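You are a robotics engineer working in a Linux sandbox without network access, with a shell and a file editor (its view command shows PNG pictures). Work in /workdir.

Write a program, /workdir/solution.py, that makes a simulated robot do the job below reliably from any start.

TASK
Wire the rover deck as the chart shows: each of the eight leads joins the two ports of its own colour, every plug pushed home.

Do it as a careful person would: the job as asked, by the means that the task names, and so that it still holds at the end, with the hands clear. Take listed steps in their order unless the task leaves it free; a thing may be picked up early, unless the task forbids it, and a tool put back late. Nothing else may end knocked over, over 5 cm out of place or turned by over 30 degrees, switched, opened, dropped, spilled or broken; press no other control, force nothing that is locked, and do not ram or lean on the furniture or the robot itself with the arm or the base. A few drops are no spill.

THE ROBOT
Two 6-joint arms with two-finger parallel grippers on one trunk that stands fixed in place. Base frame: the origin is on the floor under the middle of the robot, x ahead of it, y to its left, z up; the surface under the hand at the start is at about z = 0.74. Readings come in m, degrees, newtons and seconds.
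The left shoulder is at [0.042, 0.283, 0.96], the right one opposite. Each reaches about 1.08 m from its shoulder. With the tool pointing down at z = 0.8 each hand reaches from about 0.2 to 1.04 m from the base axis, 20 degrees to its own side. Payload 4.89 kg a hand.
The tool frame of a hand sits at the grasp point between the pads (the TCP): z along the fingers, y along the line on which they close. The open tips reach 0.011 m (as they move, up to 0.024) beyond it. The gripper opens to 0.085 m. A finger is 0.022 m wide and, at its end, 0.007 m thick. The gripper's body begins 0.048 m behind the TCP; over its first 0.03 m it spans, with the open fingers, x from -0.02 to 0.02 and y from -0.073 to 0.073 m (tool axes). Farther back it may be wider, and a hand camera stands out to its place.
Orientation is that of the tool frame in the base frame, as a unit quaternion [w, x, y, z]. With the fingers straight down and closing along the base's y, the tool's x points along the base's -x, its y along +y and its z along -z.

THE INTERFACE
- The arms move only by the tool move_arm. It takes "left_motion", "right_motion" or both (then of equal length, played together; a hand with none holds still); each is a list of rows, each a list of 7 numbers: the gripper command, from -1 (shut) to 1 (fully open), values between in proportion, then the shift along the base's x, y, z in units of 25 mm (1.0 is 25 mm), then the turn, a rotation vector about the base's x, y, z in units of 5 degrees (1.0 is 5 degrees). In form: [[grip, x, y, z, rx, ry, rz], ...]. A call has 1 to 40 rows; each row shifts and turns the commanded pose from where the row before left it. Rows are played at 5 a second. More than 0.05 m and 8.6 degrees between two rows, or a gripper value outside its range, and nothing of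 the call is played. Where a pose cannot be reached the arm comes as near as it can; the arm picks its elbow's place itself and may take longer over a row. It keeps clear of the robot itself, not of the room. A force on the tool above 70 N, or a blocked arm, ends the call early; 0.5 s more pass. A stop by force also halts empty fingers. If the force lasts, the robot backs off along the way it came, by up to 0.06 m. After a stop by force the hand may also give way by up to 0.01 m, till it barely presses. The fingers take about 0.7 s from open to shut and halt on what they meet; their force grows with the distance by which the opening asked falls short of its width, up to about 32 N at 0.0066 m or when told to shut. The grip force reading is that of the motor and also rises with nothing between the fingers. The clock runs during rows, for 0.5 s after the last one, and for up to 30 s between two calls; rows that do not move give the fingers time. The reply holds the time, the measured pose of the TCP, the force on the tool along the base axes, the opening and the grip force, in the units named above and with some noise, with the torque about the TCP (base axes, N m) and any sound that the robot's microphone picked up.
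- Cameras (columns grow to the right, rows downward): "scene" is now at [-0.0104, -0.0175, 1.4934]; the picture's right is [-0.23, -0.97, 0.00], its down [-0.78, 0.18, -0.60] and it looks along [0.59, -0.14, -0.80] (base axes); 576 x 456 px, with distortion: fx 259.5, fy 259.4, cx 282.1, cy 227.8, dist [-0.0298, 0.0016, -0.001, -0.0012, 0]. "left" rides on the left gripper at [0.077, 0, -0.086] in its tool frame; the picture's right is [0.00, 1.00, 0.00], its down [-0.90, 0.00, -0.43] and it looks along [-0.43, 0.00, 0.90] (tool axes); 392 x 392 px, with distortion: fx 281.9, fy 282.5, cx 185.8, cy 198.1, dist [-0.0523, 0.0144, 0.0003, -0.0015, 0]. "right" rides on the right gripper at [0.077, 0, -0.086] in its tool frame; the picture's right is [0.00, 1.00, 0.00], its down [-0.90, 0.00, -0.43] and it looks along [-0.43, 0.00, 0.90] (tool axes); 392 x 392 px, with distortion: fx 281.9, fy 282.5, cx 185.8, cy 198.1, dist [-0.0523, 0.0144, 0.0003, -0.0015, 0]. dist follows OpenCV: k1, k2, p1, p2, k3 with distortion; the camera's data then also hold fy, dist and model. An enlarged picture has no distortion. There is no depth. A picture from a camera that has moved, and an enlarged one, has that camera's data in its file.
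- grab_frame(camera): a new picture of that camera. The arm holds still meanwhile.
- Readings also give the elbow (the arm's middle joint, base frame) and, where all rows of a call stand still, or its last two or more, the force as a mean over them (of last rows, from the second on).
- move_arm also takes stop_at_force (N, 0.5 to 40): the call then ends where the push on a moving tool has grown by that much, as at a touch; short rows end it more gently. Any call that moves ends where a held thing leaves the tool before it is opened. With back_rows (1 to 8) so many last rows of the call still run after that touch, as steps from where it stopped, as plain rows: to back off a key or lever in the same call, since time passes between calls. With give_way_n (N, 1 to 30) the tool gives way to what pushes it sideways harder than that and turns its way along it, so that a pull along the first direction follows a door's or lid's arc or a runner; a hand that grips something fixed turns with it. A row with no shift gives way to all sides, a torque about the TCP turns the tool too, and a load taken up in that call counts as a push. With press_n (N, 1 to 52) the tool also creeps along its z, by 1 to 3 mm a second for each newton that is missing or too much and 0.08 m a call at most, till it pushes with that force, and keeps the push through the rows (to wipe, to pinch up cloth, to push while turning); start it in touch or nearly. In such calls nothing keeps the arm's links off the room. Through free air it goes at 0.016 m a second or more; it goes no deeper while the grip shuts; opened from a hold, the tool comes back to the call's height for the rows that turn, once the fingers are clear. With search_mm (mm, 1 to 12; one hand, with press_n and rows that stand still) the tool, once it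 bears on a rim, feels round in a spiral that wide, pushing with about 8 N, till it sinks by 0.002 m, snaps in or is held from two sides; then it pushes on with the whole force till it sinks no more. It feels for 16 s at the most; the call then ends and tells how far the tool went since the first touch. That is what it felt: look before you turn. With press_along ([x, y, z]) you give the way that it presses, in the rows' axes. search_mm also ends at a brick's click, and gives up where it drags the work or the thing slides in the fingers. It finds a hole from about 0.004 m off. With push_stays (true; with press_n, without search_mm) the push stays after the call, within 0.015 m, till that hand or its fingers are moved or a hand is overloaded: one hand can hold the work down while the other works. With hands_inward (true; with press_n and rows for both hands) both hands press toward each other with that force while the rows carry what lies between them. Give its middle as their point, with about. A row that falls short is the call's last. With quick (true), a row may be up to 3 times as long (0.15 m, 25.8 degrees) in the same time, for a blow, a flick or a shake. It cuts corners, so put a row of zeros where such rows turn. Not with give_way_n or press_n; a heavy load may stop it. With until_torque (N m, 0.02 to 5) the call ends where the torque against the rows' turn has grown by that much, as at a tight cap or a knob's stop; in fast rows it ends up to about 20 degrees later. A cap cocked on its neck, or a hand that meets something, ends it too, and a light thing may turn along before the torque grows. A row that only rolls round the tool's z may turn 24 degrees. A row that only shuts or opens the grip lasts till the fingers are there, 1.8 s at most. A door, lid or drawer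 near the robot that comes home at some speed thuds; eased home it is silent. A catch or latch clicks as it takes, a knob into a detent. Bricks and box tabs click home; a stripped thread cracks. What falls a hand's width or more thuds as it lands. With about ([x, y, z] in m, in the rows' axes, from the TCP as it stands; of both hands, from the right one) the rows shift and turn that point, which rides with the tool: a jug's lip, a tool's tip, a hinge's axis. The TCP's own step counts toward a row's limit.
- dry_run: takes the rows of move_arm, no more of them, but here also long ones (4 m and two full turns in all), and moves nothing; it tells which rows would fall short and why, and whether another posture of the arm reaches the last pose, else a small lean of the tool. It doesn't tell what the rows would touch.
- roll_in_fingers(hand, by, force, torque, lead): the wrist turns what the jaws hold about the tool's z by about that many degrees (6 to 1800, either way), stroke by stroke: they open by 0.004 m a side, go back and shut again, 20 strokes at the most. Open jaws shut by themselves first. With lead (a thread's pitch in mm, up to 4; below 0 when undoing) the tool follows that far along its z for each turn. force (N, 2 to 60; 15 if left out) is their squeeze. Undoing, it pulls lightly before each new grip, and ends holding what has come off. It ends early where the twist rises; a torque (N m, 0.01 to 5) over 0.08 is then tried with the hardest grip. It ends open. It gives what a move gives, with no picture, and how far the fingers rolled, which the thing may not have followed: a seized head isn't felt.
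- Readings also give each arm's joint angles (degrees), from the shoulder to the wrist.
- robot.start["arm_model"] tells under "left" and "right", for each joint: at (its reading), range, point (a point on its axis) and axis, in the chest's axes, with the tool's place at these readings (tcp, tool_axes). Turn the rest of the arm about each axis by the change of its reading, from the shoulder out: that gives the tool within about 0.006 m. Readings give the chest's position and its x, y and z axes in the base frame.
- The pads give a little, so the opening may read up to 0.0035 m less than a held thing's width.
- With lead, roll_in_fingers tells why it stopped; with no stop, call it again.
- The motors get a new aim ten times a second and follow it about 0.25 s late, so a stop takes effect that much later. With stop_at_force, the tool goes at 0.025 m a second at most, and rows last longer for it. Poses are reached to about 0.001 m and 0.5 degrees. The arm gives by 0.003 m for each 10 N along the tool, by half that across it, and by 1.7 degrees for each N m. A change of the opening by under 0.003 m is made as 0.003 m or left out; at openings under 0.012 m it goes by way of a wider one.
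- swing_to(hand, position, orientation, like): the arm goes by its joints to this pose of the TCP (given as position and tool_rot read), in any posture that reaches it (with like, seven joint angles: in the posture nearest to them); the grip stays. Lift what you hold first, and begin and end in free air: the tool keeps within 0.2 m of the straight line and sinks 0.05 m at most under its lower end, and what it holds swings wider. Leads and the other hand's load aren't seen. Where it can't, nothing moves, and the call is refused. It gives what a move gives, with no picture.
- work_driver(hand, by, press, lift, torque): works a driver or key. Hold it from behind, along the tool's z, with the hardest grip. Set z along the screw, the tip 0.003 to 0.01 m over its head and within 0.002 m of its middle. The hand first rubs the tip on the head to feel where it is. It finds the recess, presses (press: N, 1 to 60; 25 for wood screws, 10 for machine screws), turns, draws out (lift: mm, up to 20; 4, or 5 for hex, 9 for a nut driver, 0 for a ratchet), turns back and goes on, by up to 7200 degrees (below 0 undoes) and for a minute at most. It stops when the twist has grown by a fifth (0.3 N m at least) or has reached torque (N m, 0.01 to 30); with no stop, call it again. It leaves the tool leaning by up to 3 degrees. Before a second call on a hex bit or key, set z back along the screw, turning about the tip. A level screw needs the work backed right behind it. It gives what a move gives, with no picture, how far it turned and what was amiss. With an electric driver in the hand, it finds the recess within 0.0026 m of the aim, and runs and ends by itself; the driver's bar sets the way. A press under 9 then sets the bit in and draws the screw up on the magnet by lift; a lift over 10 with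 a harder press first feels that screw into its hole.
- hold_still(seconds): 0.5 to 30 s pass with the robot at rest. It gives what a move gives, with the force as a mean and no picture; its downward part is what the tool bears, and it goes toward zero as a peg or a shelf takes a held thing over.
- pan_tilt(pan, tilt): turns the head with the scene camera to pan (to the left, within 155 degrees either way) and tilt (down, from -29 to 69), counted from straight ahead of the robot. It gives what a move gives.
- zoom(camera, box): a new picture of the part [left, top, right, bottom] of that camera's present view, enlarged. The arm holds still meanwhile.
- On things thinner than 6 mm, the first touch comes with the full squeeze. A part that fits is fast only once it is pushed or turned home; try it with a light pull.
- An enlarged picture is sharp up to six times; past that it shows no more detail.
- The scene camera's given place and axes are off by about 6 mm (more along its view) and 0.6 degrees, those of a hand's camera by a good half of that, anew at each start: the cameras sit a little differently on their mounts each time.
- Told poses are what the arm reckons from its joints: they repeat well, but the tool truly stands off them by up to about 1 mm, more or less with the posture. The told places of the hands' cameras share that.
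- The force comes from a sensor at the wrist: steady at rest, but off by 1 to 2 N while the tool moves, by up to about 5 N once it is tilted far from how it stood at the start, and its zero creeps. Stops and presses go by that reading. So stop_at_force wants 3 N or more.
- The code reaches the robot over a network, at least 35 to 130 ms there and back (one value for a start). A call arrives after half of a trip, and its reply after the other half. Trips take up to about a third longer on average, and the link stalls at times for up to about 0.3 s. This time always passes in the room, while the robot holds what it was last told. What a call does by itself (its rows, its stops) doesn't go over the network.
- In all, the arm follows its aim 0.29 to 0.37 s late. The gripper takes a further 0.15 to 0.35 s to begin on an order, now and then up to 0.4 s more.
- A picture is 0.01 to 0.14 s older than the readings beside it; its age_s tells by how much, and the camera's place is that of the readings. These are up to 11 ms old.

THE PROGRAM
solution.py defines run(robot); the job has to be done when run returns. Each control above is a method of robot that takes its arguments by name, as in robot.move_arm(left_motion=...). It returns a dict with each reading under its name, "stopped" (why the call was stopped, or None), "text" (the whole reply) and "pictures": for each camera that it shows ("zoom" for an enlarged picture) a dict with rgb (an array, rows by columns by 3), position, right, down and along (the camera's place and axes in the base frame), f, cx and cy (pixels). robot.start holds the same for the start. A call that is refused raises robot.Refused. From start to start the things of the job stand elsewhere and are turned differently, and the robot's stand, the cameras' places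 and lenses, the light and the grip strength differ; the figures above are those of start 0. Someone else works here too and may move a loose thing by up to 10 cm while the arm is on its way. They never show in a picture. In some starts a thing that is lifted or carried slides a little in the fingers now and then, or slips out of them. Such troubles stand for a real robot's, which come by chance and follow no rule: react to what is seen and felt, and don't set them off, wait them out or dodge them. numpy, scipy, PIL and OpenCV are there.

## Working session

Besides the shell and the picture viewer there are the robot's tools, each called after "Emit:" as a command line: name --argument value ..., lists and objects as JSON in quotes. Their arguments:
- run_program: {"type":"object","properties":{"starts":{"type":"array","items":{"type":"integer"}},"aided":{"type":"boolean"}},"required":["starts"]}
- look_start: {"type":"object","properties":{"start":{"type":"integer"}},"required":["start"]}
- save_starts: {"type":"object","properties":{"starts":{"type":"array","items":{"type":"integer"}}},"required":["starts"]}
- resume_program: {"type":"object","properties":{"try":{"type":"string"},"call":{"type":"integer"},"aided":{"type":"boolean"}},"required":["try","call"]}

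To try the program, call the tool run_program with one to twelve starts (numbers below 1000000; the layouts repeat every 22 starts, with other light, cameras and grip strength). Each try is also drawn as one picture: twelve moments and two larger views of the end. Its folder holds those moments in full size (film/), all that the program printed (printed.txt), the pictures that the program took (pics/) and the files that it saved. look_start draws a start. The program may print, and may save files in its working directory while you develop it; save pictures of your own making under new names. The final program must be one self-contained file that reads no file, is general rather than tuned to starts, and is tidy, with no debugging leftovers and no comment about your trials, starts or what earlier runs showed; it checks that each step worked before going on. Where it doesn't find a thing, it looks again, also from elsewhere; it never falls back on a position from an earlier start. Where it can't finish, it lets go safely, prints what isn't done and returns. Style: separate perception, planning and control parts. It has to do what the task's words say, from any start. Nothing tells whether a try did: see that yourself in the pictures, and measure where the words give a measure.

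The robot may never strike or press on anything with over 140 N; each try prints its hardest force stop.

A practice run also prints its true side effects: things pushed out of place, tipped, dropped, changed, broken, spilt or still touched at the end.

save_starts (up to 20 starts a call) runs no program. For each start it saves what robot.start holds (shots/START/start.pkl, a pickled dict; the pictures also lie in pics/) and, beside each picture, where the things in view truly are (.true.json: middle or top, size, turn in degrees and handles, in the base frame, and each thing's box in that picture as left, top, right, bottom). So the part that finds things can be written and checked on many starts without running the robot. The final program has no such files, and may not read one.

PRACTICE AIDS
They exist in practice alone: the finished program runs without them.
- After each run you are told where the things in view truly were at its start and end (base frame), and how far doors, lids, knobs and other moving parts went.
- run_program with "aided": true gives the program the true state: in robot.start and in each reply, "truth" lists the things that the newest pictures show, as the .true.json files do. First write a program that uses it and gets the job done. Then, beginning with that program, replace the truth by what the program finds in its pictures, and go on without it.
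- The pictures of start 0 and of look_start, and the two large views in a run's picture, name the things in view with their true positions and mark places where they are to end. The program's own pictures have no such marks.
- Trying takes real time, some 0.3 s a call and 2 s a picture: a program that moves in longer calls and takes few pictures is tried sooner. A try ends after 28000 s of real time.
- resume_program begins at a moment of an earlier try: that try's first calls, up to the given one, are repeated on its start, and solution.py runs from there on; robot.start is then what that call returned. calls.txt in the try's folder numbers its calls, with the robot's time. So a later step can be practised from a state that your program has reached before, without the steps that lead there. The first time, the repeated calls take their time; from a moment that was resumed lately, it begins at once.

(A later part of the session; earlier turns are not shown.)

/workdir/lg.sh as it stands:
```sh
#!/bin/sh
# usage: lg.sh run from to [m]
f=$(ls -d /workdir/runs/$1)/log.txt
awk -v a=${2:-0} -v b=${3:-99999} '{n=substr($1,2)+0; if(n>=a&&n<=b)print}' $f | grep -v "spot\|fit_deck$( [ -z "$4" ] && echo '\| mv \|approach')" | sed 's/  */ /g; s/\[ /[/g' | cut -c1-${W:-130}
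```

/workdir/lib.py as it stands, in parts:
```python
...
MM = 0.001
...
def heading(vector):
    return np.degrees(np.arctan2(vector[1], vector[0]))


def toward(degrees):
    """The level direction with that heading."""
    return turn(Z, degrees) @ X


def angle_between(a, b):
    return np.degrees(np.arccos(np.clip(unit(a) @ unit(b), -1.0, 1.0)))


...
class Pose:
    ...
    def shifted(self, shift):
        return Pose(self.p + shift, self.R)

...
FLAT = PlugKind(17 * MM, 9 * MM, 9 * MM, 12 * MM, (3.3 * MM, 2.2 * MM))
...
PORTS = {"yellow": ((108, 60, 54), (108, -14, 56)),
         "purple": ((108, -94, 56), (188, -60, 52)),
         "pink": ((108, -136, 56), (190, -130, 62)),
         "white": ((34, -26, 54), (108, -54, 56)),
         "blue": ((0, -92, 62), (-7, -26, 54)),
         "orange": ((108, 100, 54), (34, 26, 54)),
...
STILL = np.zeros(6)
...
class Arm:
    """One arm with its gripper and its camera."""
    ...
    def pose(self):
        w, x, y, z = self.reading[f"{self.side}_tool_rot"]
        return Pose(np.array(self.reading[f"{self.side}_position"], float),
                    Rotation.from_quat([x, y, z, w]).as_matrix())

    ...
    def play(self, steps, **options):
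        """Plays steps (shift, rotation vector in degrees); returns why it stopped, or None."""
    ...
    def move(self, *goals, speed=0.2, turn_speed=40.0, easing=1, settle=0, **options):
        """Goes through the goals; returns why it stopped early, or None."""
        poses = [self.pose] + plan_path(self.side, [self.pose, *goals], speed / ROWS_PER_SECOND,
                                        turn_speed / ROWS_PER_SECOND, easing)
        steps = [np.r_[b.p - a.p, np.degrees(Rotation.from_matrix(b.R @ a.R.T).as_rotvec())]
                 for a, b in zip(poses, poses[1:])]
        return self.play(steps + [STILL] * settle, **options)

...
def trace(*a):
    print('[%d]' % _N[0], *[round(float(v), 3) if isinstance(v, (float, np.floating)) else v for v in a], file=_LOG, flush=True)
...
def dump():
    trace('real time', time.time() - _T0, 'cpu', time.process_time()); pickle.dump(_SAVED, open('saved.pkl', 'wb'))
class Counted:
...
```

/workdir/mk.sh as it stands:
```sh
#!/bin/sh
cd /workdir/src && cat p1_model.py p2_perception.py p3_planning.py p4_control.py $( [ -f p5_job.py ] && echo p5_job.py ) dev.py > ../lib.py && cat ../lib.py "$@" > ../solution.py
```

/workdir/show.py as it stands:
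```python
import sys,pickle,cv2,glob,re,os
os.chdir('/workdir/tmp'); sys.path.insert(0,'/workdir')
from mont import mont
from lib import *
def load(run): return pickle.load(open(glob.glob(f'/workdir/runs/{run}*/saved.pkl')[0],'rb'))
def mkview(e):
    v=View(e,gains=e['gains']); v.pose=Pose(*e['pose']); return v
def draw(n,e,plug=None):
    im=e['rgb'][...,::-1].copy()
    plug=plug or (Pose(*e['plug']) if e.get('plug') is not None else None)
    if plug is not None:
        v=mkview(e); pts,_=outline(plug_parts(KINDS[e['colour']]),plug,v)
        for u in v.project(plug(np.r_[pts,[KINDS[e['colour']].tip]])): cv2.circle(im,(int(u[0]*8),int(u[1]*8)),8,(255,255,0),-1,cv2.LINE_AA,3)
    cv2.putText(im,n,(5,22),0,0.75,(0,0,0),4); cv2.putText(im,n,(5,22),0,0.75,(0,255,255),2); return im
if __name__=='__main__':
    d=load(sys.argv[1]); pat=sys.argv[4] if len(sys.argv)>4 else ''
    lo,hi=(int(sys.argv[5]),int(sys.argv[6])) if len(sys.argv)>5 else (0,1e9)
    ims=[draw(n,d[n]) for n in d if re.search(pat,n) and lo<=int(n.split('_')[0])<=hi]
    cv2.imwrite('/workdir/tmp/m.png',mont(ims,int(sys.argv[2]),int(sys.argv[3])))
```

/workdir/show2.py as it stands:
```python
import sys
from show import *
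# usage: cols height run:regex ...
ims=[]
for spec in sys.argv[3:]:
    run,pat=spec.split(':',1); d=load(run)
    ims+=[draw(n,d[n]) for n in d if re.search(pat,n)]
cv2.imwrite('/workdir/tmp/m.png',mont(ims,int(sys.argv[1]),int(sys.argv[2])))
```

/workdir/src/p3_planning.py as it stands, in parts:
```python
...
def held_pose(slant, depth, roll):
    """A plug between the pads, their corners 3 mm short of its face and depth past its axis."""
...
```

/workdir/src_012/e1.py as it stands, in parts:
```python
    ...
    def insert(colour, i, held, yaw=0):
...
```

Emit:
run_program --starts '[30,2,4,1,13,12,17,3]' --aided true

```text
start 30: the program ran to its end; ended at 579 s after 287 calls; force stops 0; side effects: none; picture: runs/016_start30/film.png
truly, at the start (base frame, m): red lead middle [0.416, 0.423, 0.743]; red plug middle [0.293, 0.426, 0.746], turned -90.0 degrees; red plug middle [0.54, 0.425, 0.746], turned -90.0 degrees; orange lead middle [0.434, 0.361, 0.743]; orange plug middle [0.311, 0.366, 0.746], turned -91.0 degrees; orange plug middle [0.558, 0.36, 0.746], turned -91.0 degrees; yellow lead middle [0.445, 0.324, 0.743]; yellow plug middle [0.321, 0.326, 0.746], turned -90.0 degrees; yellow plug middle [0.569, 0.325, 0.746], turned -90.0 degrees; green lead middle [0.447, 0.287, 0.743]; green plug middle [0.323, 0.294, 0.746], turned -92.0 degrees; green plug middle [0.57, 0.286, 0.746], turned -92.0 degrees; blue lead middle [0.445, -0.119, 0.743]; blue plug middle [0.321, -0.12, 0.746], turned -91.0 degrees; blue plug middle [0.569, -0.123, 0.746], turned -91.0 degrees; white lead middle [0.552, -0.16, 0.743]
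truly, at the end (base frame, m): red lead middle [0.416, 0.423, 0.743]; red plug middle [0.293, 0.426, 0.746], turned -90.0 degrees; red plug middle [0.54, 0.425, 0.746], turned -90.0 degrees; orange lead middle [0.434, 0.361, 0.743]; orange plug middle [0.311, 0.366, 0.746], turned -91.0 degrees; orange plug middle [0.558, 0.36, 0.746], turned -91.0 degrees; yellow lead middle [0.493, 0.094, 0.873]; yellow plug middle [0.479, 0.135, 0.808], turned 0.0 degrees; yellow plug middle [0.479, 0.061, 0.81], turned 89.0 degrees; green lead middle [0.447, 0.287, 0.743]; green plug middle [0.323, 0.294, 0.746], turned -92.0 degrees; green plug middle [0.57, 0.286, 0.746], turned -92.0 degrees; blue lead middle [0.369, 0.003, 0.876]; blue plug middle [0.371, -0.017, 0.816], turned -135.0 degrees; blue plug middle [0.364, 0.049, 0.808], turned 91.0 degrees; white lead middle [0.462, 0.044, 0.858]
Stopped: the right hand did not arrive: out of reach
open: [('orange', 0), ('orange', 1), ('red', 0), ('red', 1), ('green', 0), ('green', 1)]

start 2: the program ran to its end; ended at 846 s after 459 calls; force stops 0; side effects: none; picture: runs/016_start2/film.png
truly, at the start (base frame, m): red lead middle [0.625, 0.321, 0.743]; red plug middle [0.502, 0.311, 0.746], turned -84.0 degrees; red plug middle [0.748, 0.337, 0.746], turned -84.0 degrees; orange lead middle [0.765, 0.251, 0.743]; orange plug middle [0.642, 0.252, 0.746], turned -89.0 degrees; orange plug middle [0.889, 0.253, 0.746], turned -90.0 degrees; yellow lead middle [0.673, 0.271, 0.743]; yellow plug middle [0.551, 0.246, 0.746], turned -74.0 degrees; yellow plug middle [0.795, 0.291, 0.746], turned -81.0 degrees; green lead middle [0.691, 0.213, 0.743]; green plug middle [0.57, 0.191, 0.746],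 turned -79.0 degrees; green plug middle [0.812, 0.24, 0.746], turned -79.0 degrees; blue lead middle [0.639, -0.231, 0.743]; blue plug middle [0.516, -0.238, 0.746], turned -83.0 degrees; blue plug middle [0.762, -0.243, 0.746], turned -98.0 degrees; white lead middle [0.732, -0.231, 0.743]
truly, at the end (base frame, m): red lead middle [0.727, 0.113, 0.878]; red plug middle [0.679, 0.115, 0.808], turned -90.0 degrees; red plug middle [0.759, 0.11, 0.814], turned -106.0 degrees; orange lead middle [0.641, 0.046, 0.87]; orange plug middle [0.679, 0.075, 0.808], turned -90.0 degrees; orange plug middle [0.605, 0.001, 0.808], turned -31.0 degrees; yellow lead middle [0.679, 0.004, 0.876]; yellow plug middle [0.679, 0.035, 0.808], turned -1.0 degrees; yellow plug middle [0.679, -0.039, 0.81], turned 106.0 degrees; green lead middle [0.567, 0.058, 0.863]; green plug middle [0.564, 0.001, 0.808], turned -75.0 degrees; green plug middle [0.571, 0.067, 0.816], turned 120.0 degrees; blue lead middle [0.574, -0.064, 0.867]; blue plug middle [0.564, -0.051, 0.808], turned -15.0 degrees; blue plug middle [0.571, -0.117, 0.816], turned 0.0 degrees; white lead middle [0.732, -0.231, 0.743]
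open: [('white', 0), ('white', 1)]

start 4: the program ran to its end; ended at 583 s after 297 calls; force stops 0; side effects: none; picture: runs/016_start4/film.png
truly, at the start (base frame, m): red lead middle [0.44, 0.43, 0.743]; red plug middle [0.317, 0.429, 0.746], turned -88.0 degrees; red plug middle [0.564, 0.435, 0.746], turned -88.0 degrees; orange lead middle [0.467, 0.361, 0.743]; orange plug middle [0.343, 0.367, 0.746], turned -91.0 degrees; orange plug middle [0.591, 0.361, 0.746], turned -91.0 degrees; yellow lead middle [0.426, 0.321, 0.743]; yellow plug middle [0.303, 0.321, 0.746], turned -89.0 degrees; yellow plug middle [0.55, 0.325, 0.746], turned -89.0 degrees; green lead middle [0.416, 0.266, 0.743]; green plug middle [0.292, 0.263, 0.746], turned -87.0 degrees; green plug middle [0.539, 0.274, 0.746], turned -87.0 degrees; blue lead middle [0.531, -0.136, 0.743]; blue plug middle [0.41, -0.109, 0.746], turned -103.0 degrees; blue plug middle [0.651, -0.167, 0.746], turned -103.0 degrees; white lead middle [0.448, -0.186, 0.743]
truly, at the end (base frame, m): red lead middle [0.44, 0.43, 0.743]; red plug middle [0.317, 0.429, 0.746], turned -88.0 degrees; red plug middle [0.564, 0.435, 0.746], turned -88.0 degrees; orange lead middle [0.467, 0.361, 0.743]; orange plug middle [0.591, 0.361, 0.746], turned -91.0 degrees; yellow lead middle [0.485, 0.093, 0.875]; yellow plug middle [0.479, 0.135, 0.808], turned 1.0 degrees; yellow plug middle [0.478, 0.061, 0.81], turned 90.0 degrees; green lead middle [0.416, 0.266, 0.743]; green plug middle [0.292, 0.263, 0.746], turned -87.0 degrees; green plug middle [0.539, 0.274, 0.746], turned -87.0 degrees; blue lead middle [0.532, -0.132, 0.743]; blue plug middle [0.41, -0.109, 0.746], turned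 -101.0 degrees; white lead middle [0.404, -0.029, 0.812]; white plug middle [0.366, -0.128, 0.754], turned -35.0 degrees; white plug middle [0.405, 0.049, 0.806], turned 45.0 degrees
Stopped: the right hand did not arrive: out of reach
open: [('pink', 1), ('white', 1), ('blue', 0), ('blue', 1), ('orange', 0), ('orange', 1), ('red', 0), ('red', 1), ('green', 0), ('green', 1)]

start 1: the program ran to its end; ended at 814 s after 408 calls; force stops 0; side effects: none; picture: runs/016_start1/film.png
truly, at the start (base frame, m): red lead middle [0.739, 0.339, 0.745]; red plug middle [0.624, 0.383, 0.746], turned -108.0 degrees; red plug middle [0.856, 0.297, 0.746], turned -111.0 degrees; orange lead middle [0.643, 0.354, 0.743]; orange plug middle [0.521, 0.37, 0.746], turned -96.0 degrees; orange plug middle [0.767, 0.353, 0.746], turned -89.0 degrees; yellow lead middle [0.63, 0.299, 0.743]; yellow plug middle [0.509, 0.325, 0.746], turned -101.0 degrees; yellow plug middle [0.752, 0.278, 0.746], turned -101.0 degrees; green lead middle [0.642, 0.24, 0.743]; green plug middle [0.519, 0.254, 0.746], turned -95.0 degrees; green plug middle [0.766, 0.232, 0.746], turned -95.0 degrees; blue lead middle [0.663, -0.171, 0.743]; blue plug middle [0.54, -0.181, 0.746], turned -86.0 degrees; blue plug middle [0.787, -0.165, 0.746], turned -86.0 degrees; white lead middle [0.653, -0.228, 0.743]
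truly, at the end (base frame, m): red lead middle [0.727, 0.164, 0.877]; red plug middle [0.679, 0.165, 0.808], turned -90.0 degrees; red plug middle [0.759, 0.16, 0.814], turned -106.0 degrees; orange lead middle [0.643, 0.109, 0.85]; orange plug middle [0.68, 0.125, 0.808], turned -90.0 degrees; orange plug middle [0.604, 0.051, 0.808], turned 61.0 degrees; yellow lead middle [0.688, 0.05, 0.876]; yellow plug middle [0.679, 0.085, 0.808], turned 0.0 degrees; yellow plug middle [0.679, 0.011, 0.81], turned 105.0 degrees; green lead middle [0.574, 0.084, 0.879]; green plug middle [0.571, 0.117, 0.816], turned -59.0 degrees; green plug middle [0.564, 0.051, 0.808], turned 90.0 degrees; blue lead middle [0.577, -0.022, 0.875]; blue plug middle [0.571, -0.067, 0.816], turned -136.0 degrees; blue plug middle [0.563, -0.001, 0.808], turned 89.0 degrees; white lead middle [0.66, -0.003, 0.857]
open: []

start 13: the program ran to its end; ended at 926 s after 461 calls; force stops 0; side effects: none; picture: runs/016_start13/film.png
truly, at the start (base frame, m): red lead middle [0.629, 0.283, 0.743]; red plug middle [0.512, 0.322, 0.746], turned -107.0 degrees; red plug middle [0.748, 0.249, 0.746], turned -107.0 degrees; orange lead middle [0.538, 0.315, 0.743]; orange plug middle [0.415, 0.3, 0.746], turned -82.0 degrees; orange plug middle [0.66, 0.335, 0.746], turned -82.0 degrees; yellow lead middle [0.562, 0.237, 0.743]; yellow plug middle [0.439, 0.229, 0.746], turned -85.0 degrees; yellow plug middle [0.685, 0.25, 0.746], turned -85.0 degrees; green lead middle [0.544, 0.177, 0.743]; green plug middle [0.42, 0.179, 0.746], turned -90.0 degrees; green plug middle [0.667, 0.18, 0.746], turned -90.0 degrees; blue lead middle [0.628, -0.259, 0.743]; blue plug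 middle [0.51, -0.222, 0.746], turned -109.0 degrees; blue plug middle [0.744, -0.3, 0.746], turned -109.0 degrees; white lead middle [0.535, -0.298, 0.743]
truly, at the end (base frame, m): red lead middle [0.627, 0.113, 0.878]; red plug middle [0.579, 0.115, 0.808], turned -90.0 degrees; red plug middle [0.659, 0.11, 0.814], turned -105.0 degrees; orange lead middle [0.545, 0.059, 0.85]; orange plug middle [0.579, 0.075, 0.808], turned -90.0 degrees; orange plug middle [0.505, 0.001, 0.808], turned 59.0 degrees; yellow lead middle [0.59, -0.003, 0.875]; yellow plug middle [0.579, 0.035, 0.808], turned -1.0 degrees; yellow plug middle [0.579, -0.039, 0.81], turned 89.0 degrees; green lead middle [0.473, 0.038, 0.878]; green plug middle [0.471, 0.067, 0.816], turned -61.0 degrees; green plug middle [0.463, 0.001, 0.808], turned 90.0 degrees; blue lead middle [0.467, -0.098, 0.875]; blue plug middle [0.471, -0.117, 0.816], turned -134.0 degrees; blue plug middle [0.463, -0.051, 0.808], turned 91.0 degrees; white lead middle [0.56, -0.054, 0.855]
open: [('pink', 1)]

start 12: the program ran to its end; ended at 500 s after 247 calls; force stops 0; side effects: none; picture: runs/016_start12/film.png
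truly, at the start (base frame, m): red lead middle [0.577, 0.221, 0.743]; red plug middle [0.456, 0.242, 0.746], turned -99.0 degrees; red plug middle [0.7, 0.204, 0.746], turned -99.0 degrees; orange lead middle [0.627, 0.158, 0.743]; orange plug middle [0.503, 0.151, 0.746], turned -86.0 degrees; orange plug middle [0.75, 0.169, 0.746], turned -86.0 degrees; yellow lead middle [0.462, 0.216, 0.743]; yellow plug middle [0.344, 0.252, 0.746], turned -106.0 degrees; yellow plug middle [0.582, 0.184, 0.746], turned -106.0 degrees; green lead middle [0.554, 0.127, 0.743]; green plug middle [0.43, 0.13, 0.746], turned -90.0 degrees; green plug middle [0.678, 0.129, 0.746], turned -90.0 degrees; blue lead middle [0.504, -0.294, 0.743]; blue plug middle [0.38, -0.297, 0.746], turned -89.0 degrees; blue plug middle [0.628, -0.295, 0.746], turned -89.0 degrees; white lead middle [0.505, -0.328, 0.743]
truly, at the end (base frame, m): red lead middle [0.577, 0.221, 0.743]; red plug middle [0.456, 0.242, 0.746], turned -99.0 degrees; red plug middle [0.7, 0.204, 0.746], turned -99.0 degrees; orange lead middle [0.626, 0.158, 0.743]; orange plug middle [0.503, 0.151, 0.746], turned -85.0 degrees; orange plug middle [0.75, 0.169, 0.746], turned -86.0 degrees; yellow lead middle [0.538, -0.047, 0.875]; yellow plug middle [0.529, -0.015, 0.808], turned 0.0 degrees; yellow plug middle [0.529, -0.089, 0.81], turned 90.0 degrees; green lead middle [0.554, 0.127, 0.743]; green plug middle [0.43, 0.13, 0.746], turned -90.0 degrees; green plug middle [0.678, 0.129, 0.746], turned -90.0 degrees; blue lead middle [0.415, -0.147, 0.876]; blue plug middle [0.421, -0.167, 0.816], turned -138.0 degrees; blue plug middle [0.414, -0.101, 0.808], turned 91.0 degrees; white lead middle [0.511, -0.103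, 0.856]
Stopped: the right hand did not arrive: out of reach
open: [('orange', 0), ('orange', 1), ('red', 0), ('red', 1), ('green', 0), ('green', 1)]

start 17: the program ran to its end; ended at 667 s after 336 calls; force stops 0; side effects: none; picture: runs/016_start17/film.png
truly, at the start (base frame, m): red lead middle [0.479, 0.211, 0.743]; red plug middle [0.355, 0.204, 0.746], turned -86.0 degrees; red plug middle [0.602, 0.222, 0.746], turned -86.0 degrees; orange lead middle [0.559, 0.167, 0.743]; orange plug middle [0.438, 0.194, 0.746], turned -95.0 degrees; orange plug middle [0.679, 0.139, 0.746], turned -100.0 degrees; yellow lead middle [0.498, 0.166, 0.745]; yellow plug middle [0.376, 0.147, 0.746], turned -83.0 degrees; yellow plug middle [0.618, 0.194, 0.746], turned -79.0 degrees; green lead middle [0.446, 0.074, 0.743]; green plug middle [0.323, 0.073, 0.746], turned -88.0 degrees; green plug middle [0.57, 0.08, 0.746], turned -88.0 degrees; blue lead middle [0.416, -0.328, 0.743]; blue plug middle [0.293, -0.329, 0.746], turned -90.0 degrees; blue plug middle [0.54, -0.331, 0.746], turned -90.0 degrees; white lead middle [0.446, -0.373, 0.743]
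truly, at the end (base frame, m): red lead middle [0.479, 0.211, 0.743]; red plug middle [0.355, 0.204, 0.746], turned -86.0 degrees; red plug middle [0.602, 0.222, 0.746], turned -86.0 degrees; orange lead middle [0.558, 0.162, 0.743]; orange plug middle [0.438, 0.193, 0.746], turned -102.0 degrees; orange plug middle [0.679, 0.139, 0.746], turned -100.0 degrees; yellow lead middle [0.488, -0.102, 0.875]; yellow plug middle [0.479, -0.065, 0.808], turned 0.0 degrees; yellow plug middle [0.479, -0.139, 0.81], turned 90.0 degrees; green lead middle [0.446, 0.074, 0.743]; green plug middle [0.323, 0.073, 0.746], turned -88.0 degrees; green plug middle [0.57, 0.08, 0.746], turned -88.0 degrees; blue lead middle [0.416, -0.328, 0.743]; blue plug middle [0.293, -0.329, 0.746], turned -90.0 degrees; blue plug middle [0.54, -0.331, 0.746], turned -90.0 degrees; white lead middle [0.452, -0.168, 0.825]
Stopped: the right hand did not arrive: out of reach
open: [('blue', 0), ('blue', 1), ('orange', 0), ('orange', 1), ('red', 0), ('red', 1), ('green', 0), ('green', 1)]

start 3: the program ran to its end; ended at 930 s after 438 calls; force stops 0; side effects: none; picture: runs/016_start3/film.png
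truly, at the start (base frame, m): red lead middle [0.673, 0.177, 0.743]; red plug middle [0.563, 0.232, 0.746], turned -115.0 degrees; red plug middle [0.786, 0.126, 0.746], turned -115.0 degrees; orange lead middle [0.569, 0.19, 0.744]; orange plug middle [0.445, 0.191, 0.746], turned -89.0 degrees; orange plug middle [0.693, 0.195, 0.746], turned -88.0 degrees; yellow lead middle [0.516, 0.156, 0.743]; yellow plug middle [0.392, 0.163, 0.746], turned -92.0 degrees; yellow plug middle [0.639, 0.154, 0.746], turned -92.0 degrees; green lead middle [0.562, 0.098, 0.743]; green plug middle [0.439, 0.086, 0.746], turned -83.0 degrees; green plug middle [0.684, 0.115, 0.746], turned -83.0 degrees; blue lead middle [0.566, -0.324, 0.743]; blue plug middle [0.442, -0.325, 0.746], turned -91.0 degrees; blue plug middle [0.689, -0.329, 0.746], turned -91.0 degrees; white lead middle [0.549, -0.372, 0.743]
truly, at the end (base frame, m): red lead middle [0.628, 0.016, 0.877]; red plug middle [0.579, 0.015, 0.808], turned -89.0 degrees; red plug middle [0.659, 0.011, 0.814], turned -105.0 degrees; orange lead middle [0.543, -0.043, 0.854]; orange plug middle [0.579, -0.025, 0.808], turned -89.0 degrees; orange plug middle [0.505, -0.099, 0.808], turned 61.0 degrees; yellow lead middle [0.59, -0.099, 0.875]; yellow plug middle [0.579, -0.065, 0.808], turned 0.0 degrees; yellow plug middle [0.579, -0.139, 0.81], turned 90.0 degrees; green lead middle [0.468, -0.039, 0.854]; green plug middle [0.464, -0.099, 0.808], turned -90.0 degrees; green plug middle [0.471, -0.033, 0.816], turned 120.0 degrees; blue lead middle [0.476, -0.2, 0.87]; blue plug middle [0.471, -0.217, 0.816], turned -120.0 degrees; blue plug middle [0.464, -0.151, 0.808], turned 121.0 degrees; white lead middle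 [0.561, -0.154, 0.858]
open: []
```

```bash
cd /workdir && cat > sm.sh <<'E'
#!/bin/sh
# summary of troubles
for d in /workdir/runs/$1*; do echo "-- $(basename $d) $(tail -1 $d/log.txt | cut -c1-60)"; grep -E "TROUBLE|EMPTY|UNPLUG|pinch|gap [0-9]" $d/log.txt | grep -v "snap$" | sed 's/  */ /g; s/\[ /[/g; s/TROUBLE/T/' | cut -c1-${W:-90} | head -${2:-12}; done
E
chmod +x sm.sh; ./sm.sh 016 9; W=150 ./lg.sh 016_start30 280 290 m
```

```text
-- 016_start1 [408] real time 1046.036 cpu 47.569
[220] pinch c(-9.0,19.1) a90 r-0 22 [6.0, 0.0, 0.0] [-0. -50. 0.]
-- 016_start12 [247] real time 629.901 cpu 30.185
-- 016_start13 [461] real time 1123.52 cpu 58.688
[82] pinch c(0.0,20.3) a90 r-0 27 [1.0, 0.0, 0.0] [-48.3 12.94 0. ]
[153] T pink the right hand did not arrive: stopped in row 7 (right hand): the arm was blo
[168] T pink the right hand did not arrive: stopped in row 7 (right hand): the arm was blo
[185] T pink the right hand did not arrive: stopped in row 2 (right hand): the arm was blo
[368] gap 26 [-3.24 1.06 5.56] 1 
[409] pinch c(0.0,19.0) a90 r-0 22 [-0.0, 0.0, 0.0] [-35. 60.62 0. ]
-- 016_start17 [336] real time 872.505 cpu 39.894
[106] gap 26 [-4.59 1.02 4.48] 1 
[108] gap 32 [-6.36 -0.64 -1.07] 7 
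[138] pinch c(0.0,20.6) a-90 r180 27 [0.0, 0.0, 0.0] [18.12 67.61 0. ]
[168] gap 26 [2.68 -0.21 5.25] 1 
[292] UNPLUG ('white', 0)
-- 016_start2 [459] real time 996.911 cpu 61.489
[182] T white no plug of the lead can be taken
[210] T white no plug of the lead can be taken
[238] T white no plug of the lead can be taken
[266] T white no plug of the lead can be taken
-- 016_start3 [438] real time 1156.302 cpu 53.049
[126] pinch c(0.0,24.3) a90 r-10 28 [3.0, 0.0, -10.0] [-25. 43.3 0. ]
[236] pinch c(-25.0,19.2) a90 r-0 12 [-1.0, 0.0, 0.0] [-12.94 -48.3 0. ]
[260] gap 26 [-3.33 2.86 4.69] 1 
[262] gap 32 [-4.92 4.12 5.07] 7 
-- 016_start30 [287] real time 759.162 cpu 36.582
[126] pinch c(0.0,23.6) a90 r-10 21 [-3.0, 0.0, -10.0] [-35. 60.62 0. ]
[194] gap 26 [0.48 -1.89 5.44] 1 
[238] pinch c(-25.0,19.1) a90 r-0 16 [-1.0, 0.0, 0.0] [-35. -60.62 0. ]
-- 016_start4 [297] real time 779.829 cpu 37.351
[126] pinch c(0.0,20.5) a90 r-0 27 [-12.0, 0.0, 0.0] [-25. 43.3 0. ]
[150] gap 26 [-4.57 0.25 3.58] 1 
[152] gap 32 [-6.45 0.22 -2.43] 2 
[159] T pink the plug sits badly in the fingers
[204] T pink the fingers did not shut on what they were to take
[215] pinch c(0.0,24.2) a90 r10 28 [-17.0, -0.0, 10.0] None
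[246] T pink the plug sits badly in the fingers
[278] T white the right hand did not arrive: out of reach
[279] T white the right hand did not arrive: out of reach
[281] measured c(-2.2,22.0) a40 r0 -> c(-1.2,21.5) a40 r0 [0.15 0.24]
[281] insertion 1.255 cable -84 lean 180
[282] mv r 566.3 21 [349.1 49.7 881.5] [-0. -40. 0.] F [0. -0.1 0.8] w 11.9 
[283] mv r 568.4 7 [349.4 49.5 836.5] [1. -40. -0.] F [0.6 0.4 1.1] w 11.9 
[284] mv r 572.1 2 [350.3 48.7 822.9] [0. -41. -0.] F [0.6 0.3 2.6] w 11.9 ppsa [[0.0007, -0.0007, -0.0086], 'snap'] row 2 (right hand): it sank and b
[284] gap 26 [1.47 -0.66 0.56] 1 snap
[285] mv r 573.6 2 [350.3 48.7 822.9] [0. -41. -0.] F [0.1 0.5 0.6] w 20.2 
[286] mv r 575.7 7 [305.3 48.9 925.8] [0. -41. -0.] F [0.3 0.2 0.7] w 20.2 
[287] mv r 579.4 23 [289.3 -419. 1060.1] [0. -17. -0.] F [-0.2 0.6 0.4] w 85.3 
[287] real time 759.162 cpu 36.582
```

View /workdir/runs/016_start1/film.png

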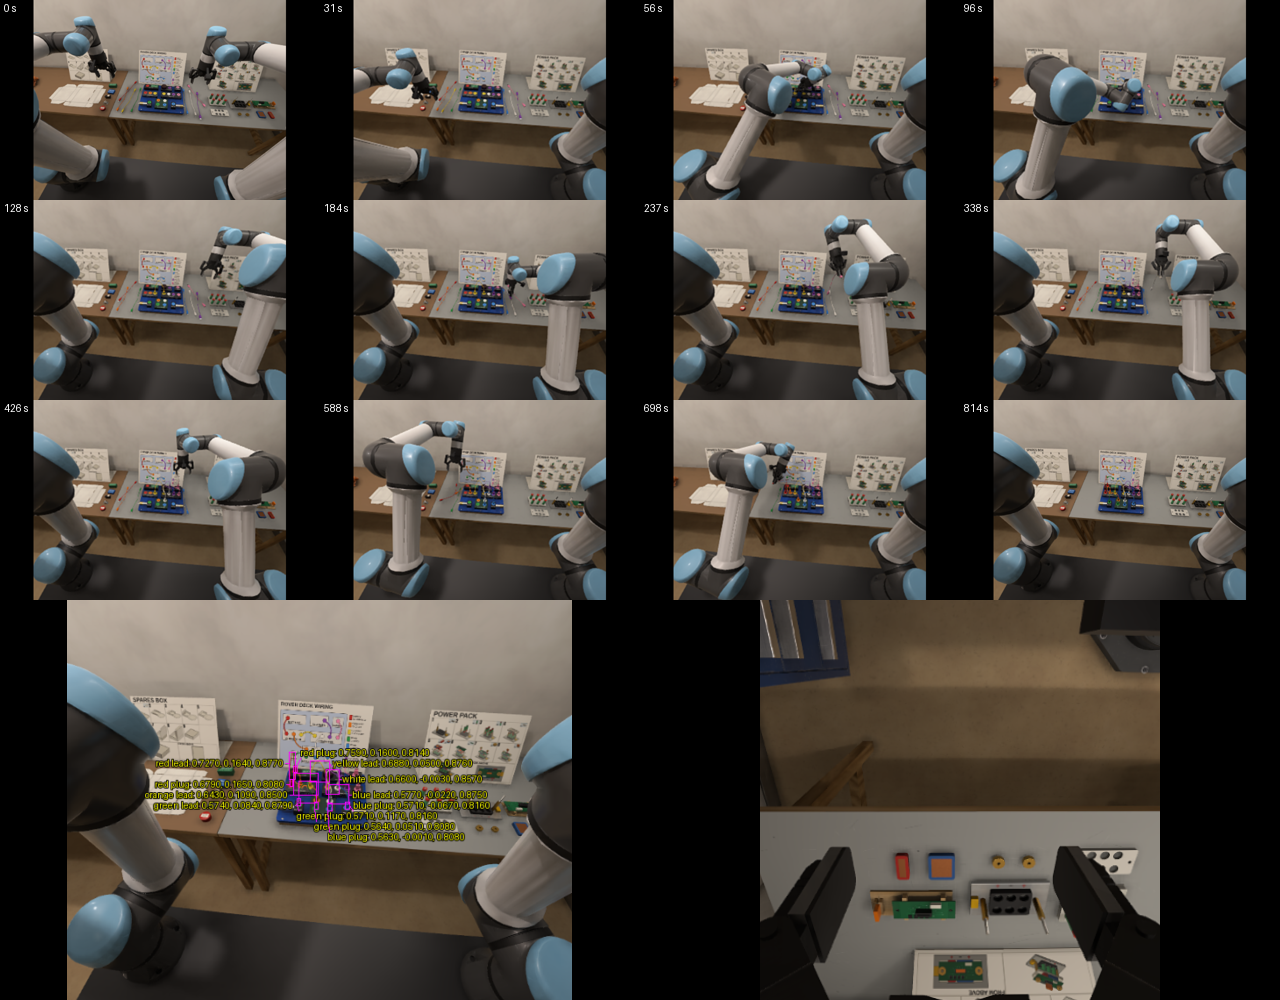

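```bash
cd /workdir && W=170 ./lg.sh 016_start13 146 156 m | sed 's/stopped//'; grep -m1 "TROUBLE" runs/016_start13/log.txt; echo; W=110 ./lg.sh 016_start2 150 182 | grep -v cover; grep -A14 -m1 "PLUG white" runs/016_start2/log.txt | grep spot | sed 's/  */ /g'; echo; W=130 ./lg.sh 016_start4 140 160;  W=130 ./lg.sh 016_start4 275 279 m
```

```text
[147] mv r 283.7 7 [547.2 -421.4 956.2] [0. 26. 16.] F [-0.5 1.3 1.1] w 84.6 
[148] located pink [49.8 -336.6 3.2] yaw -178 pitch 2 roll -1 0.841
[148] grasp 9.648 ('c(-4.8,27.3) a50 r-8', 23, [-4.0, 40.0, -10.0]) cable 9
[149] mv r 287.2 9 [768.3 -315.7 962.8] [-0. 15. -10.] F [-0.1 1. 0.6] w 84.6 
[151] mv r 289.0 5 [715.8 -367.2 958.2] [-0. 1. 4.] F [-0.1 -0.2 1.2] w 84.6 
[153] mv r 291.2 7 [801.4 -411.1 961.9] [0. 25. 16.] F [-0.9 0.6 0.9] w 84.6 row 7 (right hand): the arm was blocked
[153] TROUBLE pink the right hand did not arrive:  in row 7 (right hand): the arm was blocked; the commanded pose is now the measured one
[153] ==== PLUG pink [0, 1] 291.2
[154] mv r 293.3 7 [591. -342.7 988. ] [0. 22. 9.] F [0. 0.8 0.9] w 84.6 
[156] mv r 294.9 4 [590.3 -267.4 988.8] [0. 23. -9.] F [-0.1 0.7 0.9] w 84.6 
[153] TROUBLE pink the right hand did not arrive: stopped in row 7 (right hand): the arm was blocked; the commanded pose is now the measured one

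[150] gap 26 [0.22 0.21 1.2 ] 2 snap
[154] ==== PLUG white [0, 1] 314.9
[164] located white [39.6 -184.7 5. ] yaw 168 pitch 2 roll 0 0.65
[164] grasp inf None cable 9
[170] located white [-4.5 -128.2 52.7] yaw -81 pitch 19 roll -1 0.515
[176] located white [-32.8 -435.4 10.4] yaw -84 pitch -7 roll 1 0.335
[182] located white [14. -405. 11.6] yaw 103 pitch -19 roll 16 0.327
[182] TROUBLE white no plug of the lead can be taken
[182] ==== PLUG white [0, 1] 350.4
[158] spot [ 565.16 -140.03 795. ] 100 0.951
[158] spot [ 856.11 -261.27 747. ] -10 0.95
[158] spot [ 608.78 -208.91 747. ] 170 0.937
[158] spot [ 570.76 -164.91 810. ] -80 0.874
[158] spot [ 589. -465.1 762. ] -110 0.837
[158] spot [ 588.95 -490.86 762. ] -110 0.815
[158] spot [ 583.92 -427.08 744. ] 100 0.803
[158] spot [ 539.89 -467.96 753. ] -100 0.798
[158] spot [ 538.27 -424.85 747. ] 70 0.778
[158] spot [ 540.21 -492.87 756. ] -100 0.757
[158] spot [ 604.23 -456.6 849. ] -100 0.74
[158] spot [ 713.95 -426.85 744. ] 100 0.647

[142] located pink [-76.9 -292.8 4.5] yaw 166 pitch 1 roll 1 0.824
[142] grasp 2.087 ('c(-4.7,25.6) a45 r0', 29, [-13.0, 45.0, 0.0]) cable 9
[146] insertion 4.154 cable 270 lean -180
[150] gap 26 [-4.57 0.25 3.58] 1 
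[152] gap 32 [-6.45 0.22 -2.43] 2 
[159] measured c(-4.7,25.6) a45 r0 -> c(-11.4,22.1) a36 r0 [0.37 0.38]
[159] insertion inf cable 270 lean None
[159] TROUBLE pink the plug sits badly in the fingers
[159] put_down
[275] mv r 561.8 2 [389.9 64. 821.2] [-45. -51. 0.] F [3.5 2.9 0.8] w 12.0 ppsa [[-0.0006, 0.0003, -0.0098], 'snap'] row 2 (right 
[275] gap 26 [-0.08 0.73 0.82] 1 snap
[276] mv r 563.2 2 [389.9 64. 821.2] [-45. -51. 0.] F [3.8 2.4 -1.1] w 19.6 
[277] mv r 565.3 7 [350.7 102.6 914.5] [-45. -51. 0.] F [3.8 2.1 -1.9] w 19.6 
[277] ==== PLUG white [1] 565.3
[278] mv r 566.8 15 [351.1 102.6 935.5] [-45. -51. 0.] F [4. 2.4 -1.6] w 85.3 
[278] TROUBLE white the right hand did not arrive: out of reach
[278] ==== PLUG white [1] 566.8
[279] mv r 567.7 14 [351.1 102.6 935.5] [-45. -51. 0.] F [4. 2.5 -1.6] w 85.3 
[279] TROUBLE white the right hand did not arrive: out of reach
[279] ==== PLUG white [1] 567.7
```

```bash
cd /workdir && cat > gaps.py <<'E'
import re,sys,glob,numpy as np
rows=[]
for f in sorted(glob.glob(f'/workdir/runs/{sys.argv[1]}*/log.txt')):
    meas=None; prev=None
    for l in open(f):
        if '==== PLUG' in l: c=l.split()[3]; n=l.count(','); meas=None; prev=None
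        if ' measured ' in l:
            meas=l.split('measured')[1].strip()
            if prev is not None: prev.append(meas); prev=None
        if ' insertion ' in l: lean=l.split()[-1]
        if ' gap 26' in l:
            g=np.array(re.search(r'\] gap 26 \[(.*?)\]',l).group(1).split(),float); a=np.radians(float(lean))
            r=[f[18:-8][5:],l.split()[0],c+('1' if not n else '0'),bool(meas),round(g[0]*np.cos(a)+g[1]*np.sin(a),1),round(-g[0]*np.sin(a)+g[1]*np.cos(a),1),g[2],'snap' in l]; rows.append(r); prev=None if r[-1] else r
        if ' gap 32' in l: rows[-1].append('32:'+str('snap' in l))
for m in (False,True):
    for fl in (False,True):
        s=[r for r in rows if r[3]==m and (r[2][:2] in('pu','pi'))==fl]
        if s: a=np.array([r[4:7] for r in s]); print('measured',m,'flat',fl,len(s),'ok',sum(r[7] for r in s),a.mean(0).round(1),a.std(0).round(1),'max ok along',max(r[4] for r in s if r[7]),min(r[4] for r in s if r[7]))
for r in rows:
    if not r[7]: print(*r)
E
python3 gaps.py 016; grep -h " measured " runs/016*/log.txt | awk '{a=substr($4,2); b=substr($8,2); print b-a}' | sort -n | uniq -c | awk '{printf "%s:%s ",$2,$1}'; echo; W=130 ./lg.sh 016_start17 262 330
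```

```text
measured False flat False 36 ok 33 [ 0.7 -0.   1.2] [1.1 0.5 1.5] max ok along 2.0 -0.9
measured False flat True 17 ok 15 [ 0.8 -0.1  1.5] [1.5 0.5 1.5] max ok along 2.6 -0.2
measured True flat False 31 ok 31 [0.1 0.  0.9] [0.7 0.5 0.7] max ok along 1.1 -1.7
measured True flat True 15 ok 14 [ 0.2 -0.1  1.1] [1.4 0.5 1. ] max ok along 1.1 -1.4
13 [368] red0 False 3.2 -1.1 5.56 False 32:True
17 [106] purple1 True 4.6 -1.0 4.48 False 32:False c(-4.3,25.9) a45 r0 -> c(-11.0,22.3) a30 r0 [0.48 0.48]
17 [168] pink0 False -2.7 0.2 5.25 False 32:True
3 [260] blue0 False 4.4 0.3 4.69 False 32:False c(-3.7,24.5) a45 r0 -> c(-4.7,25.0) a39 r0 [0.67 0.53]
30 [194] white0 False -1.9 0.0 5.44 False 32:True
4 [150] pink0 False 4.6 -0.3 3.58 False 32:False c(-4.7,25.6) a45 r0 -> c(-11.4,22.1) a36 r0 [0.37 0.38]
-15:1 -9:1 -6:1 -3:1 0:14 3:28 6:2 9:1 12:1 18:1 21:2 
[262] located white [3.5 -44.2 99.2] yaw -159 pitch 20 roll -9 0.268
[272] located white [-4.2 129.2 52.7] yaw 92 pitch 3 roll -37 0.54
[278] located white [-131.6 -74.1 -2.9] yaw -176 pitch 54 roll -2 0.729
[284] located white None 0.0
[290] located white None 0.0
[292] cover 100+ 100+ 100+ 100+ 100+ 100+ 70+ 3 0 0 0 0 0 0 0 0
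[292] UNPLUG ('white', 0)
[299] measured c(-6.0,26.9) a45 r0 -> c(-6.2,25.5) a42 r0 [0.31 0.42]
[299] insertion 2.571 cable 270 lean 105
[303] gap 26 [-0.2 0.76 1.5 ] 1 popsnap
[307] cover 100+ 100+ 100+ 100+ 100+ 100+ 69+ 4 0 0 1 0 0 0 0 0
[307] ==== PLUG white [1] 616.1
[317] located white [-3.7 -129.2 51.6] yaw -90 pitch -15 roll 30 0.563
[323] located white [21. -212.6 12.5] yaw -84 pitch 33 roll 25 0.709
[323] grasp 4.638 ('c(-1.4,22.3) a45 r-15', 26, [103.0, 11.0, 8.0]) cable 9
[330] measured c(-1.4,22.3) a45 r0 -> c(-0.6,20.4) a51 r0 [0.12 0.19]
[330] insertion 9.904 cable 159 lean 180
```

```bash
cd /workdir && grep -E "^\[(149|150|151|152)\] +mv" runs/016_start4/log.txt | sed 's/  */ /g' | cut -c1-220; grep -E "^\[(10[2-8])\] +(mv|meas)" runs/016_start17/log.txt | sed 's/  */ /g' | cut -c1-220; python3 show2.py 6 280 '016_start4:15.*(stuck|mside)' '016_start17:(10|11).*(stuck|mside)' '016_start3:stuck'; cat > land.py <<'E'
import re,sys,glob,numpy as np,os
os.chdir('/workdir/tmp'); sys.path.insert(0,'/workdir')
from lib import PORTS
R={c:[] for c in PORTS}
for f in sorted(glob.glob(f'/workdir/runs/{sys.argv[1]}*/log.txt')):
    on=False
    for l in open(f):
        if '==== PLUG' in l: on='[1]' in l[5:]
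        m=re.search(r'located (\w+) \[(.*)\] yaw (\S+) pitch (\S+) roll \S+ (\S+)',l)
        if on and m and float(m.group(5))>0.62:
            p=np.array(m.group(2).split(),float); d=p-PORTS[m.group(1)][0]; R[m.group(1)].append('%d@%d/z%d/p%s'%(np.hypot(*d[:2]),np.degrees(np.arctan2(d[1],d[0]))%360,p[2],m.group(4))); on=False
for c in R: print(c,*R[c])
E
python3 land.py 016
```

```text
[149] mv r 297.5 22 [458.8 -61.8 837.8] [ 0. -45. -0.] F [ 2.4 2.8 -0.6] w 17.2 
[150] mv r 315.2 2 [453.4 -60.7 827.2] [ -1. -45. 0.] F [2.6 4.1 8.6] w 16.8 ppsa [[-0.005, 0.0007, -0.0044]] 
[151] mv r 316.1 1 [453.5 -60.9 827.3] [ -1. -45. 0.] F [2.9 4.4 5.5] w 16.8 
[152] mv r 326.7 2 [452.1 -60.6 822. ] [ 1. -43. -1.] F [3.7 2.6 0.8] w 16.8 ppsa [[-0.0013, 0.0006, -0.0054]] row 2 (right hand): it sank and bears again, or is held from two sides
[103] measured c(-4.7,25.6) a45 r0 -> c(-4.3,25.9) a45 r0 [0.47 0.45]
[104] mv r 206.8 18 [ 537.9 -185.7 880.4] [ -0. -45. 1.] F [-2.3 -0.6 1.1] w 17.2 
[105] mv r 208.9 7 [ 537.3 -185.4 833.4] [ 0. -45. -0.] F [-2.5 -0.4 1. ] w 17.2 
[106] mv r 226.7 2 [ 532.9 -184. 824.4] [ -0. -46. -1.] F [ 6.4 -8.4 8.6] w 17.2 ppsa [[-0.0044, 0.0013, -0.004]] 
[107] mv r 227.7 1 [ 532.8 -183.9 824.5] [ 0. -45. -1.] F [ 4.9 -8.9 4.3] w 17.2 
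[108] mv r 236.2 2 [ 532.5 -188.3 820.5] [ -4. -41. 8.] F [-1.3 -0.7 2.7] w 16.8 ppsa [[-0.0002, -0.0044, -0.0042]] row 2 (right hand): it sank and bears again, or is held from two sides
yellow 184@86/z10/p25 182@92/z10/p26 183@84/z10/p27 183@86/z9/p25 183@90/z10/p25 186@87/z10/p27 182@82/z10/p26 183@82/z10/p25
purple 147@275/z14/p44 157@296/z8/p22 155@280/z7/p18 137@278/z7/p15 154@274/z6/p11 137@280/z8/p23 135@281/z14/p41 147@275/z7/p16
pink 155@282/z4/p8 111@299/z10/p16 113@288/z10/p14 159@279/z5/p10 105@293/z8/p22 105@285/z8/p21 100@301/z6/p12 90@302/z3/p-0
white 184@244/z15/p40 179@227/z12/p32 184@247/z15/p40 172@196/z-2/p57 187@266/z12/p33 181@228/z13/p31 167@212/z11/p35
blue 142@276/z13/p38 172@270/z9/p27 171@268/z9/p25 159@275/z11/p33 148@281/z8/p12 168@268/z8/p25
orange 134@77/z10/p23 131@78/z9/p25 140@62/z12/p32 126@72/z13/p32
red 124@73/z5/p3 123@73/z5/p-1 131@67/z6/p12 115@74/z5/p2
green 170@84/z9/p26 163@87/z9/p19 166@83/z7/p11 166@82/z8/p12
```

View /workdir/tmp/m.png

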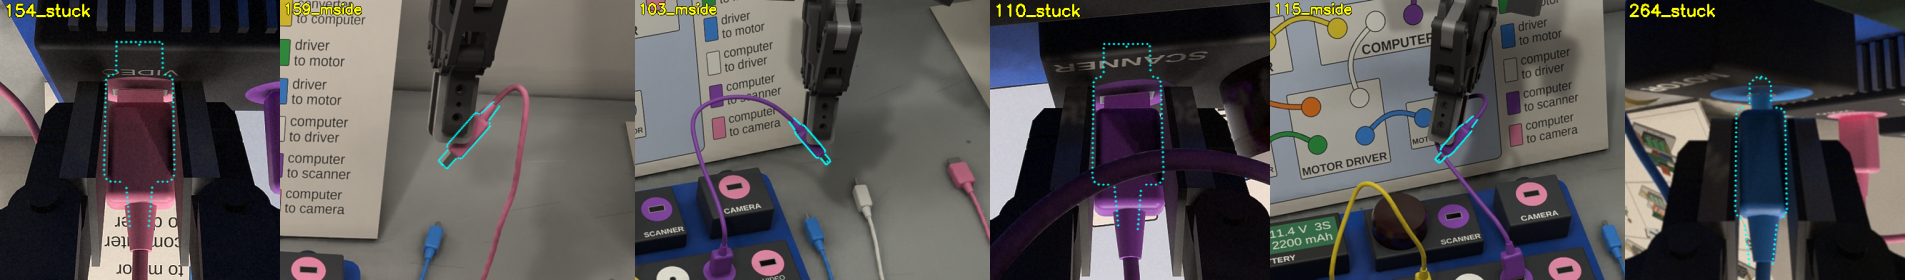

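```bash
cd /workdir && cat > src/e5.py <<'E'
def run(robot):
    try: exp(Counted(robot))
    finally: dump()
def exp(robot):
    side = 'right'
    arm = Arm(robot, side); arm.opening = 0; hover = arm.pose
    held = held_pose(45, 5 * MM, 0); f0 = arm.force; lean = toward(heading(-hover.axis)); lat = np.cross(Z, lean)
    def press(force, n, **o):
        t0 = arm.reading['t']
        arm.play([STILL] * n, press_n=force, press_along=[0, 0, -1], about=(arm.pose(held(FLAT.tip)) - arm.pose.p).tolist(), **o)
        s = arm.sounds; arm.sounds = ''; d = (arm.pose(held.p) - hover(held.p)) / MM + [0, 0, 14]
        trace('R  ', force, list(o), d.round(1), 'rot', round(angle_between(arm.pose.axis, hover.axis), 1), 'F', arm.force - f0, round(arm.reading['t'] - t0, 1), s); return d[2], 'snap' in s
    def back():
        arm.move(arm.pose.shifted(0.012 * Z), speed=0.02); arm.move(hover, speed=0.02); arm.sounds = ''
    for a, b, o in ((0, 0, {}), (1.5, 0, {}), (-1.5, 0.7, {}), (0, 0, dict(give_way_n=3)), (-1.5, 0.7, dict(give_way_n=3)), (3.5, 0, {}), (-3, -1, {})):
        arm.move(hover.shifted((a * lean + b * lat) * MM), speed=0.02); trace('R', a, b)
        gap, _ = press(7, 6)
        if gap < 6.5: gap, ok = press(26, 6, **o)
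        else: gap, ok = press(26, 2, search_mm=5)
        if not ok and gap < 6.5: press(32, 6)
        back()
E
./mk.sh e5.py
```

```text
(no output)
```

Emit:
resume_program --try "016_start17" --call 105 --aided true

```text
start 17: the program ran to its end; ended at 301 s after 38 calls; force stops 0; side effects: wd purple lead b is still touched; wd yellow lead is still touched; wd purple lead is still touched; picture: runs/017_start17/film.png
truly, at the start (base frame, m): red lead middle [0.479, 0.211, 0.743]; red plug middle [0.355, 0.204, 0.746], turned -86.0 degrees; red plug middle [0.602, 0.222, 0.746], turned -86.0 degrees; orange lead middle [0.559, 0.167, 0.743]; orange plug middle [0.438, 0.194, 0.746], turned -95.0 degrees; orange plug middle [0.679, 0.139, 0.746], turned -100.0 degrees; yellow lead middle [0.498, 0.166, 0.745]; yellow plug middle [0.376, 0.147, 0.746], turned -83.0 degrees; yellow plug middle [0.618, 0.194, 0.746], turned -79.0 degrees; green lead middle [0.446, 0.074, 0.743]; green plug middle [0.323, 0.073, 0.746], turned -88.0 degrees; green plug middle [0.57, 0.08, 0.746], turned -88.0 degrees; blue lead middle [0.416, -0.328, 0.743]; blue plug middle [0.293, -0.329, 0.746], turned -90.0 degrees; blue plug middle [0.54, -0.331, 0.746], turned -90.0 degrees; white lead middle [0.446, -0.373, 0.743]
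truly, at the end (base frame, m): red lead middle [0.479, 0.211, 0.743]; red plug middle [0.355, 0.204, 0.746], turned -86.0 degrees; red plug middle [0.602, 0.222, 0.746], turned -86.0 degrees; orange lead middle [0.558, 0.162, 0.743]; orange plug middle [0.438, 0.193, 0.746], turned -102.0 degrees; orange plug middle [0.679, 0.139, 0.746], turned -100.0 degrees; yellow lead middle [0.485, -0.102, 0.876]; yellow plug middle [0.479, -0.065, 0.808], turned 0.0 degrees; yellow plug middle [0.479, -0.139, 0.81], turned 90.0 degrees; green lead middle [0.446, 0.074, 0.743]; green plug middle [0.323, 0.073, 0.746], turned -88.0 degrees; green plug middle [0.57, 0.08, 0.746], turned -88.0 degrees; blue plug middle [0.293, -0.329, 0.746], turned -90.0 degrees; white lead middle [0.446, -0.374, 0.743]; white plug middle [0.32, -0.363, 0.746], turned -96.0 degrees; white plug middle [0.571, -0.389, 0.746], turned -96.0 degrees
```

Emit:
resume_program --try "016_start3" --call 259 --aided true

```text
start 3: the program ran to its end; ended at 597 s after 38 calls; force stops 0; side effects: wd blue lead a is still touched; picture: runs/018_start3/film.png
truly, at the start (base frame, m): red lead middle [0.673, 0.177, 0.743]; red plug middle [0.563, 0.232, 0.746], turned -115.0 degrees; red plug middle [0.786, 0.126, 0.746], turned -115.0 degrees; orange lead middle [0.569, 0.19, 0.744]; orange plug middle [0.445, 0.191, 0.746], turned -89.0 degrees; orange plug middle [0.693, 0.195, 0.746], turned -88.0 degrees; yellow lead middle [0.516, 0.156, 0.743]; yellow plug middle [0.392, 0.163, 0.746], turned -92.0 degrees; yellow plug middle [0.639, 0.154, 0.746], turned -92.0 degrees; green lead middle [0.562, 0.098, 0.743]; green plug middle [0.439, 0.086, 0.746], turned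 -83.0 degrees; green plug middle [0.684, 0.115, 0.746], turned -83.0 degrees; blue lead middle [0.566, -0.324, 0.743]; blue plug middle [0.442, -0.325, 0.746], turned -91.0 degrees; blue plug middle [0.689, -0.329, 0.746], turned -91.0 degrees; white lead middle [0.549, -0.372, 0.743]
truly, at the end (base frame, m): red lead middle [0.673, 0.177, 0.743]; red plug middle [0.563, 0.232, 0.746], turned -115.0 degrees; red plug middle [0.786, 0.126, 0.746], turned -115.0 degrees; orange lead middle [0.569, 0.19, 0.744]; orange plug middle [0.445, 0.191, 0.746], turned -89.0 degrees; orange plug middle [0.693, 0.195, 0.746], turned -88.0 degrees; yellow lead middle [0.59, -0.099, 0.875]; yellow plug middle [0.579, -0.065, 0.808], turned 0.0 degrees; yellow plug middle [0.579, -0.139, 0.81], turned 90.0 degrees; green lead middle [0.562, 0.098, 0.743]; green plug middle [0.439, 0.086, 0.746], turned -83.0 degrees; green plug middle [0.684, 0.115, 0.746], turned -83.0 degrees; blue lead middle [0.481, -0.287, 0.822]; blue plug middle [0.472, -0.217, 0.832], turned -135.0 degrees; blue plug middle [0.471, -0.384, 0.751], turned 172.0 degrees; white lead middle [0.561, -0.154, 0.858]
```

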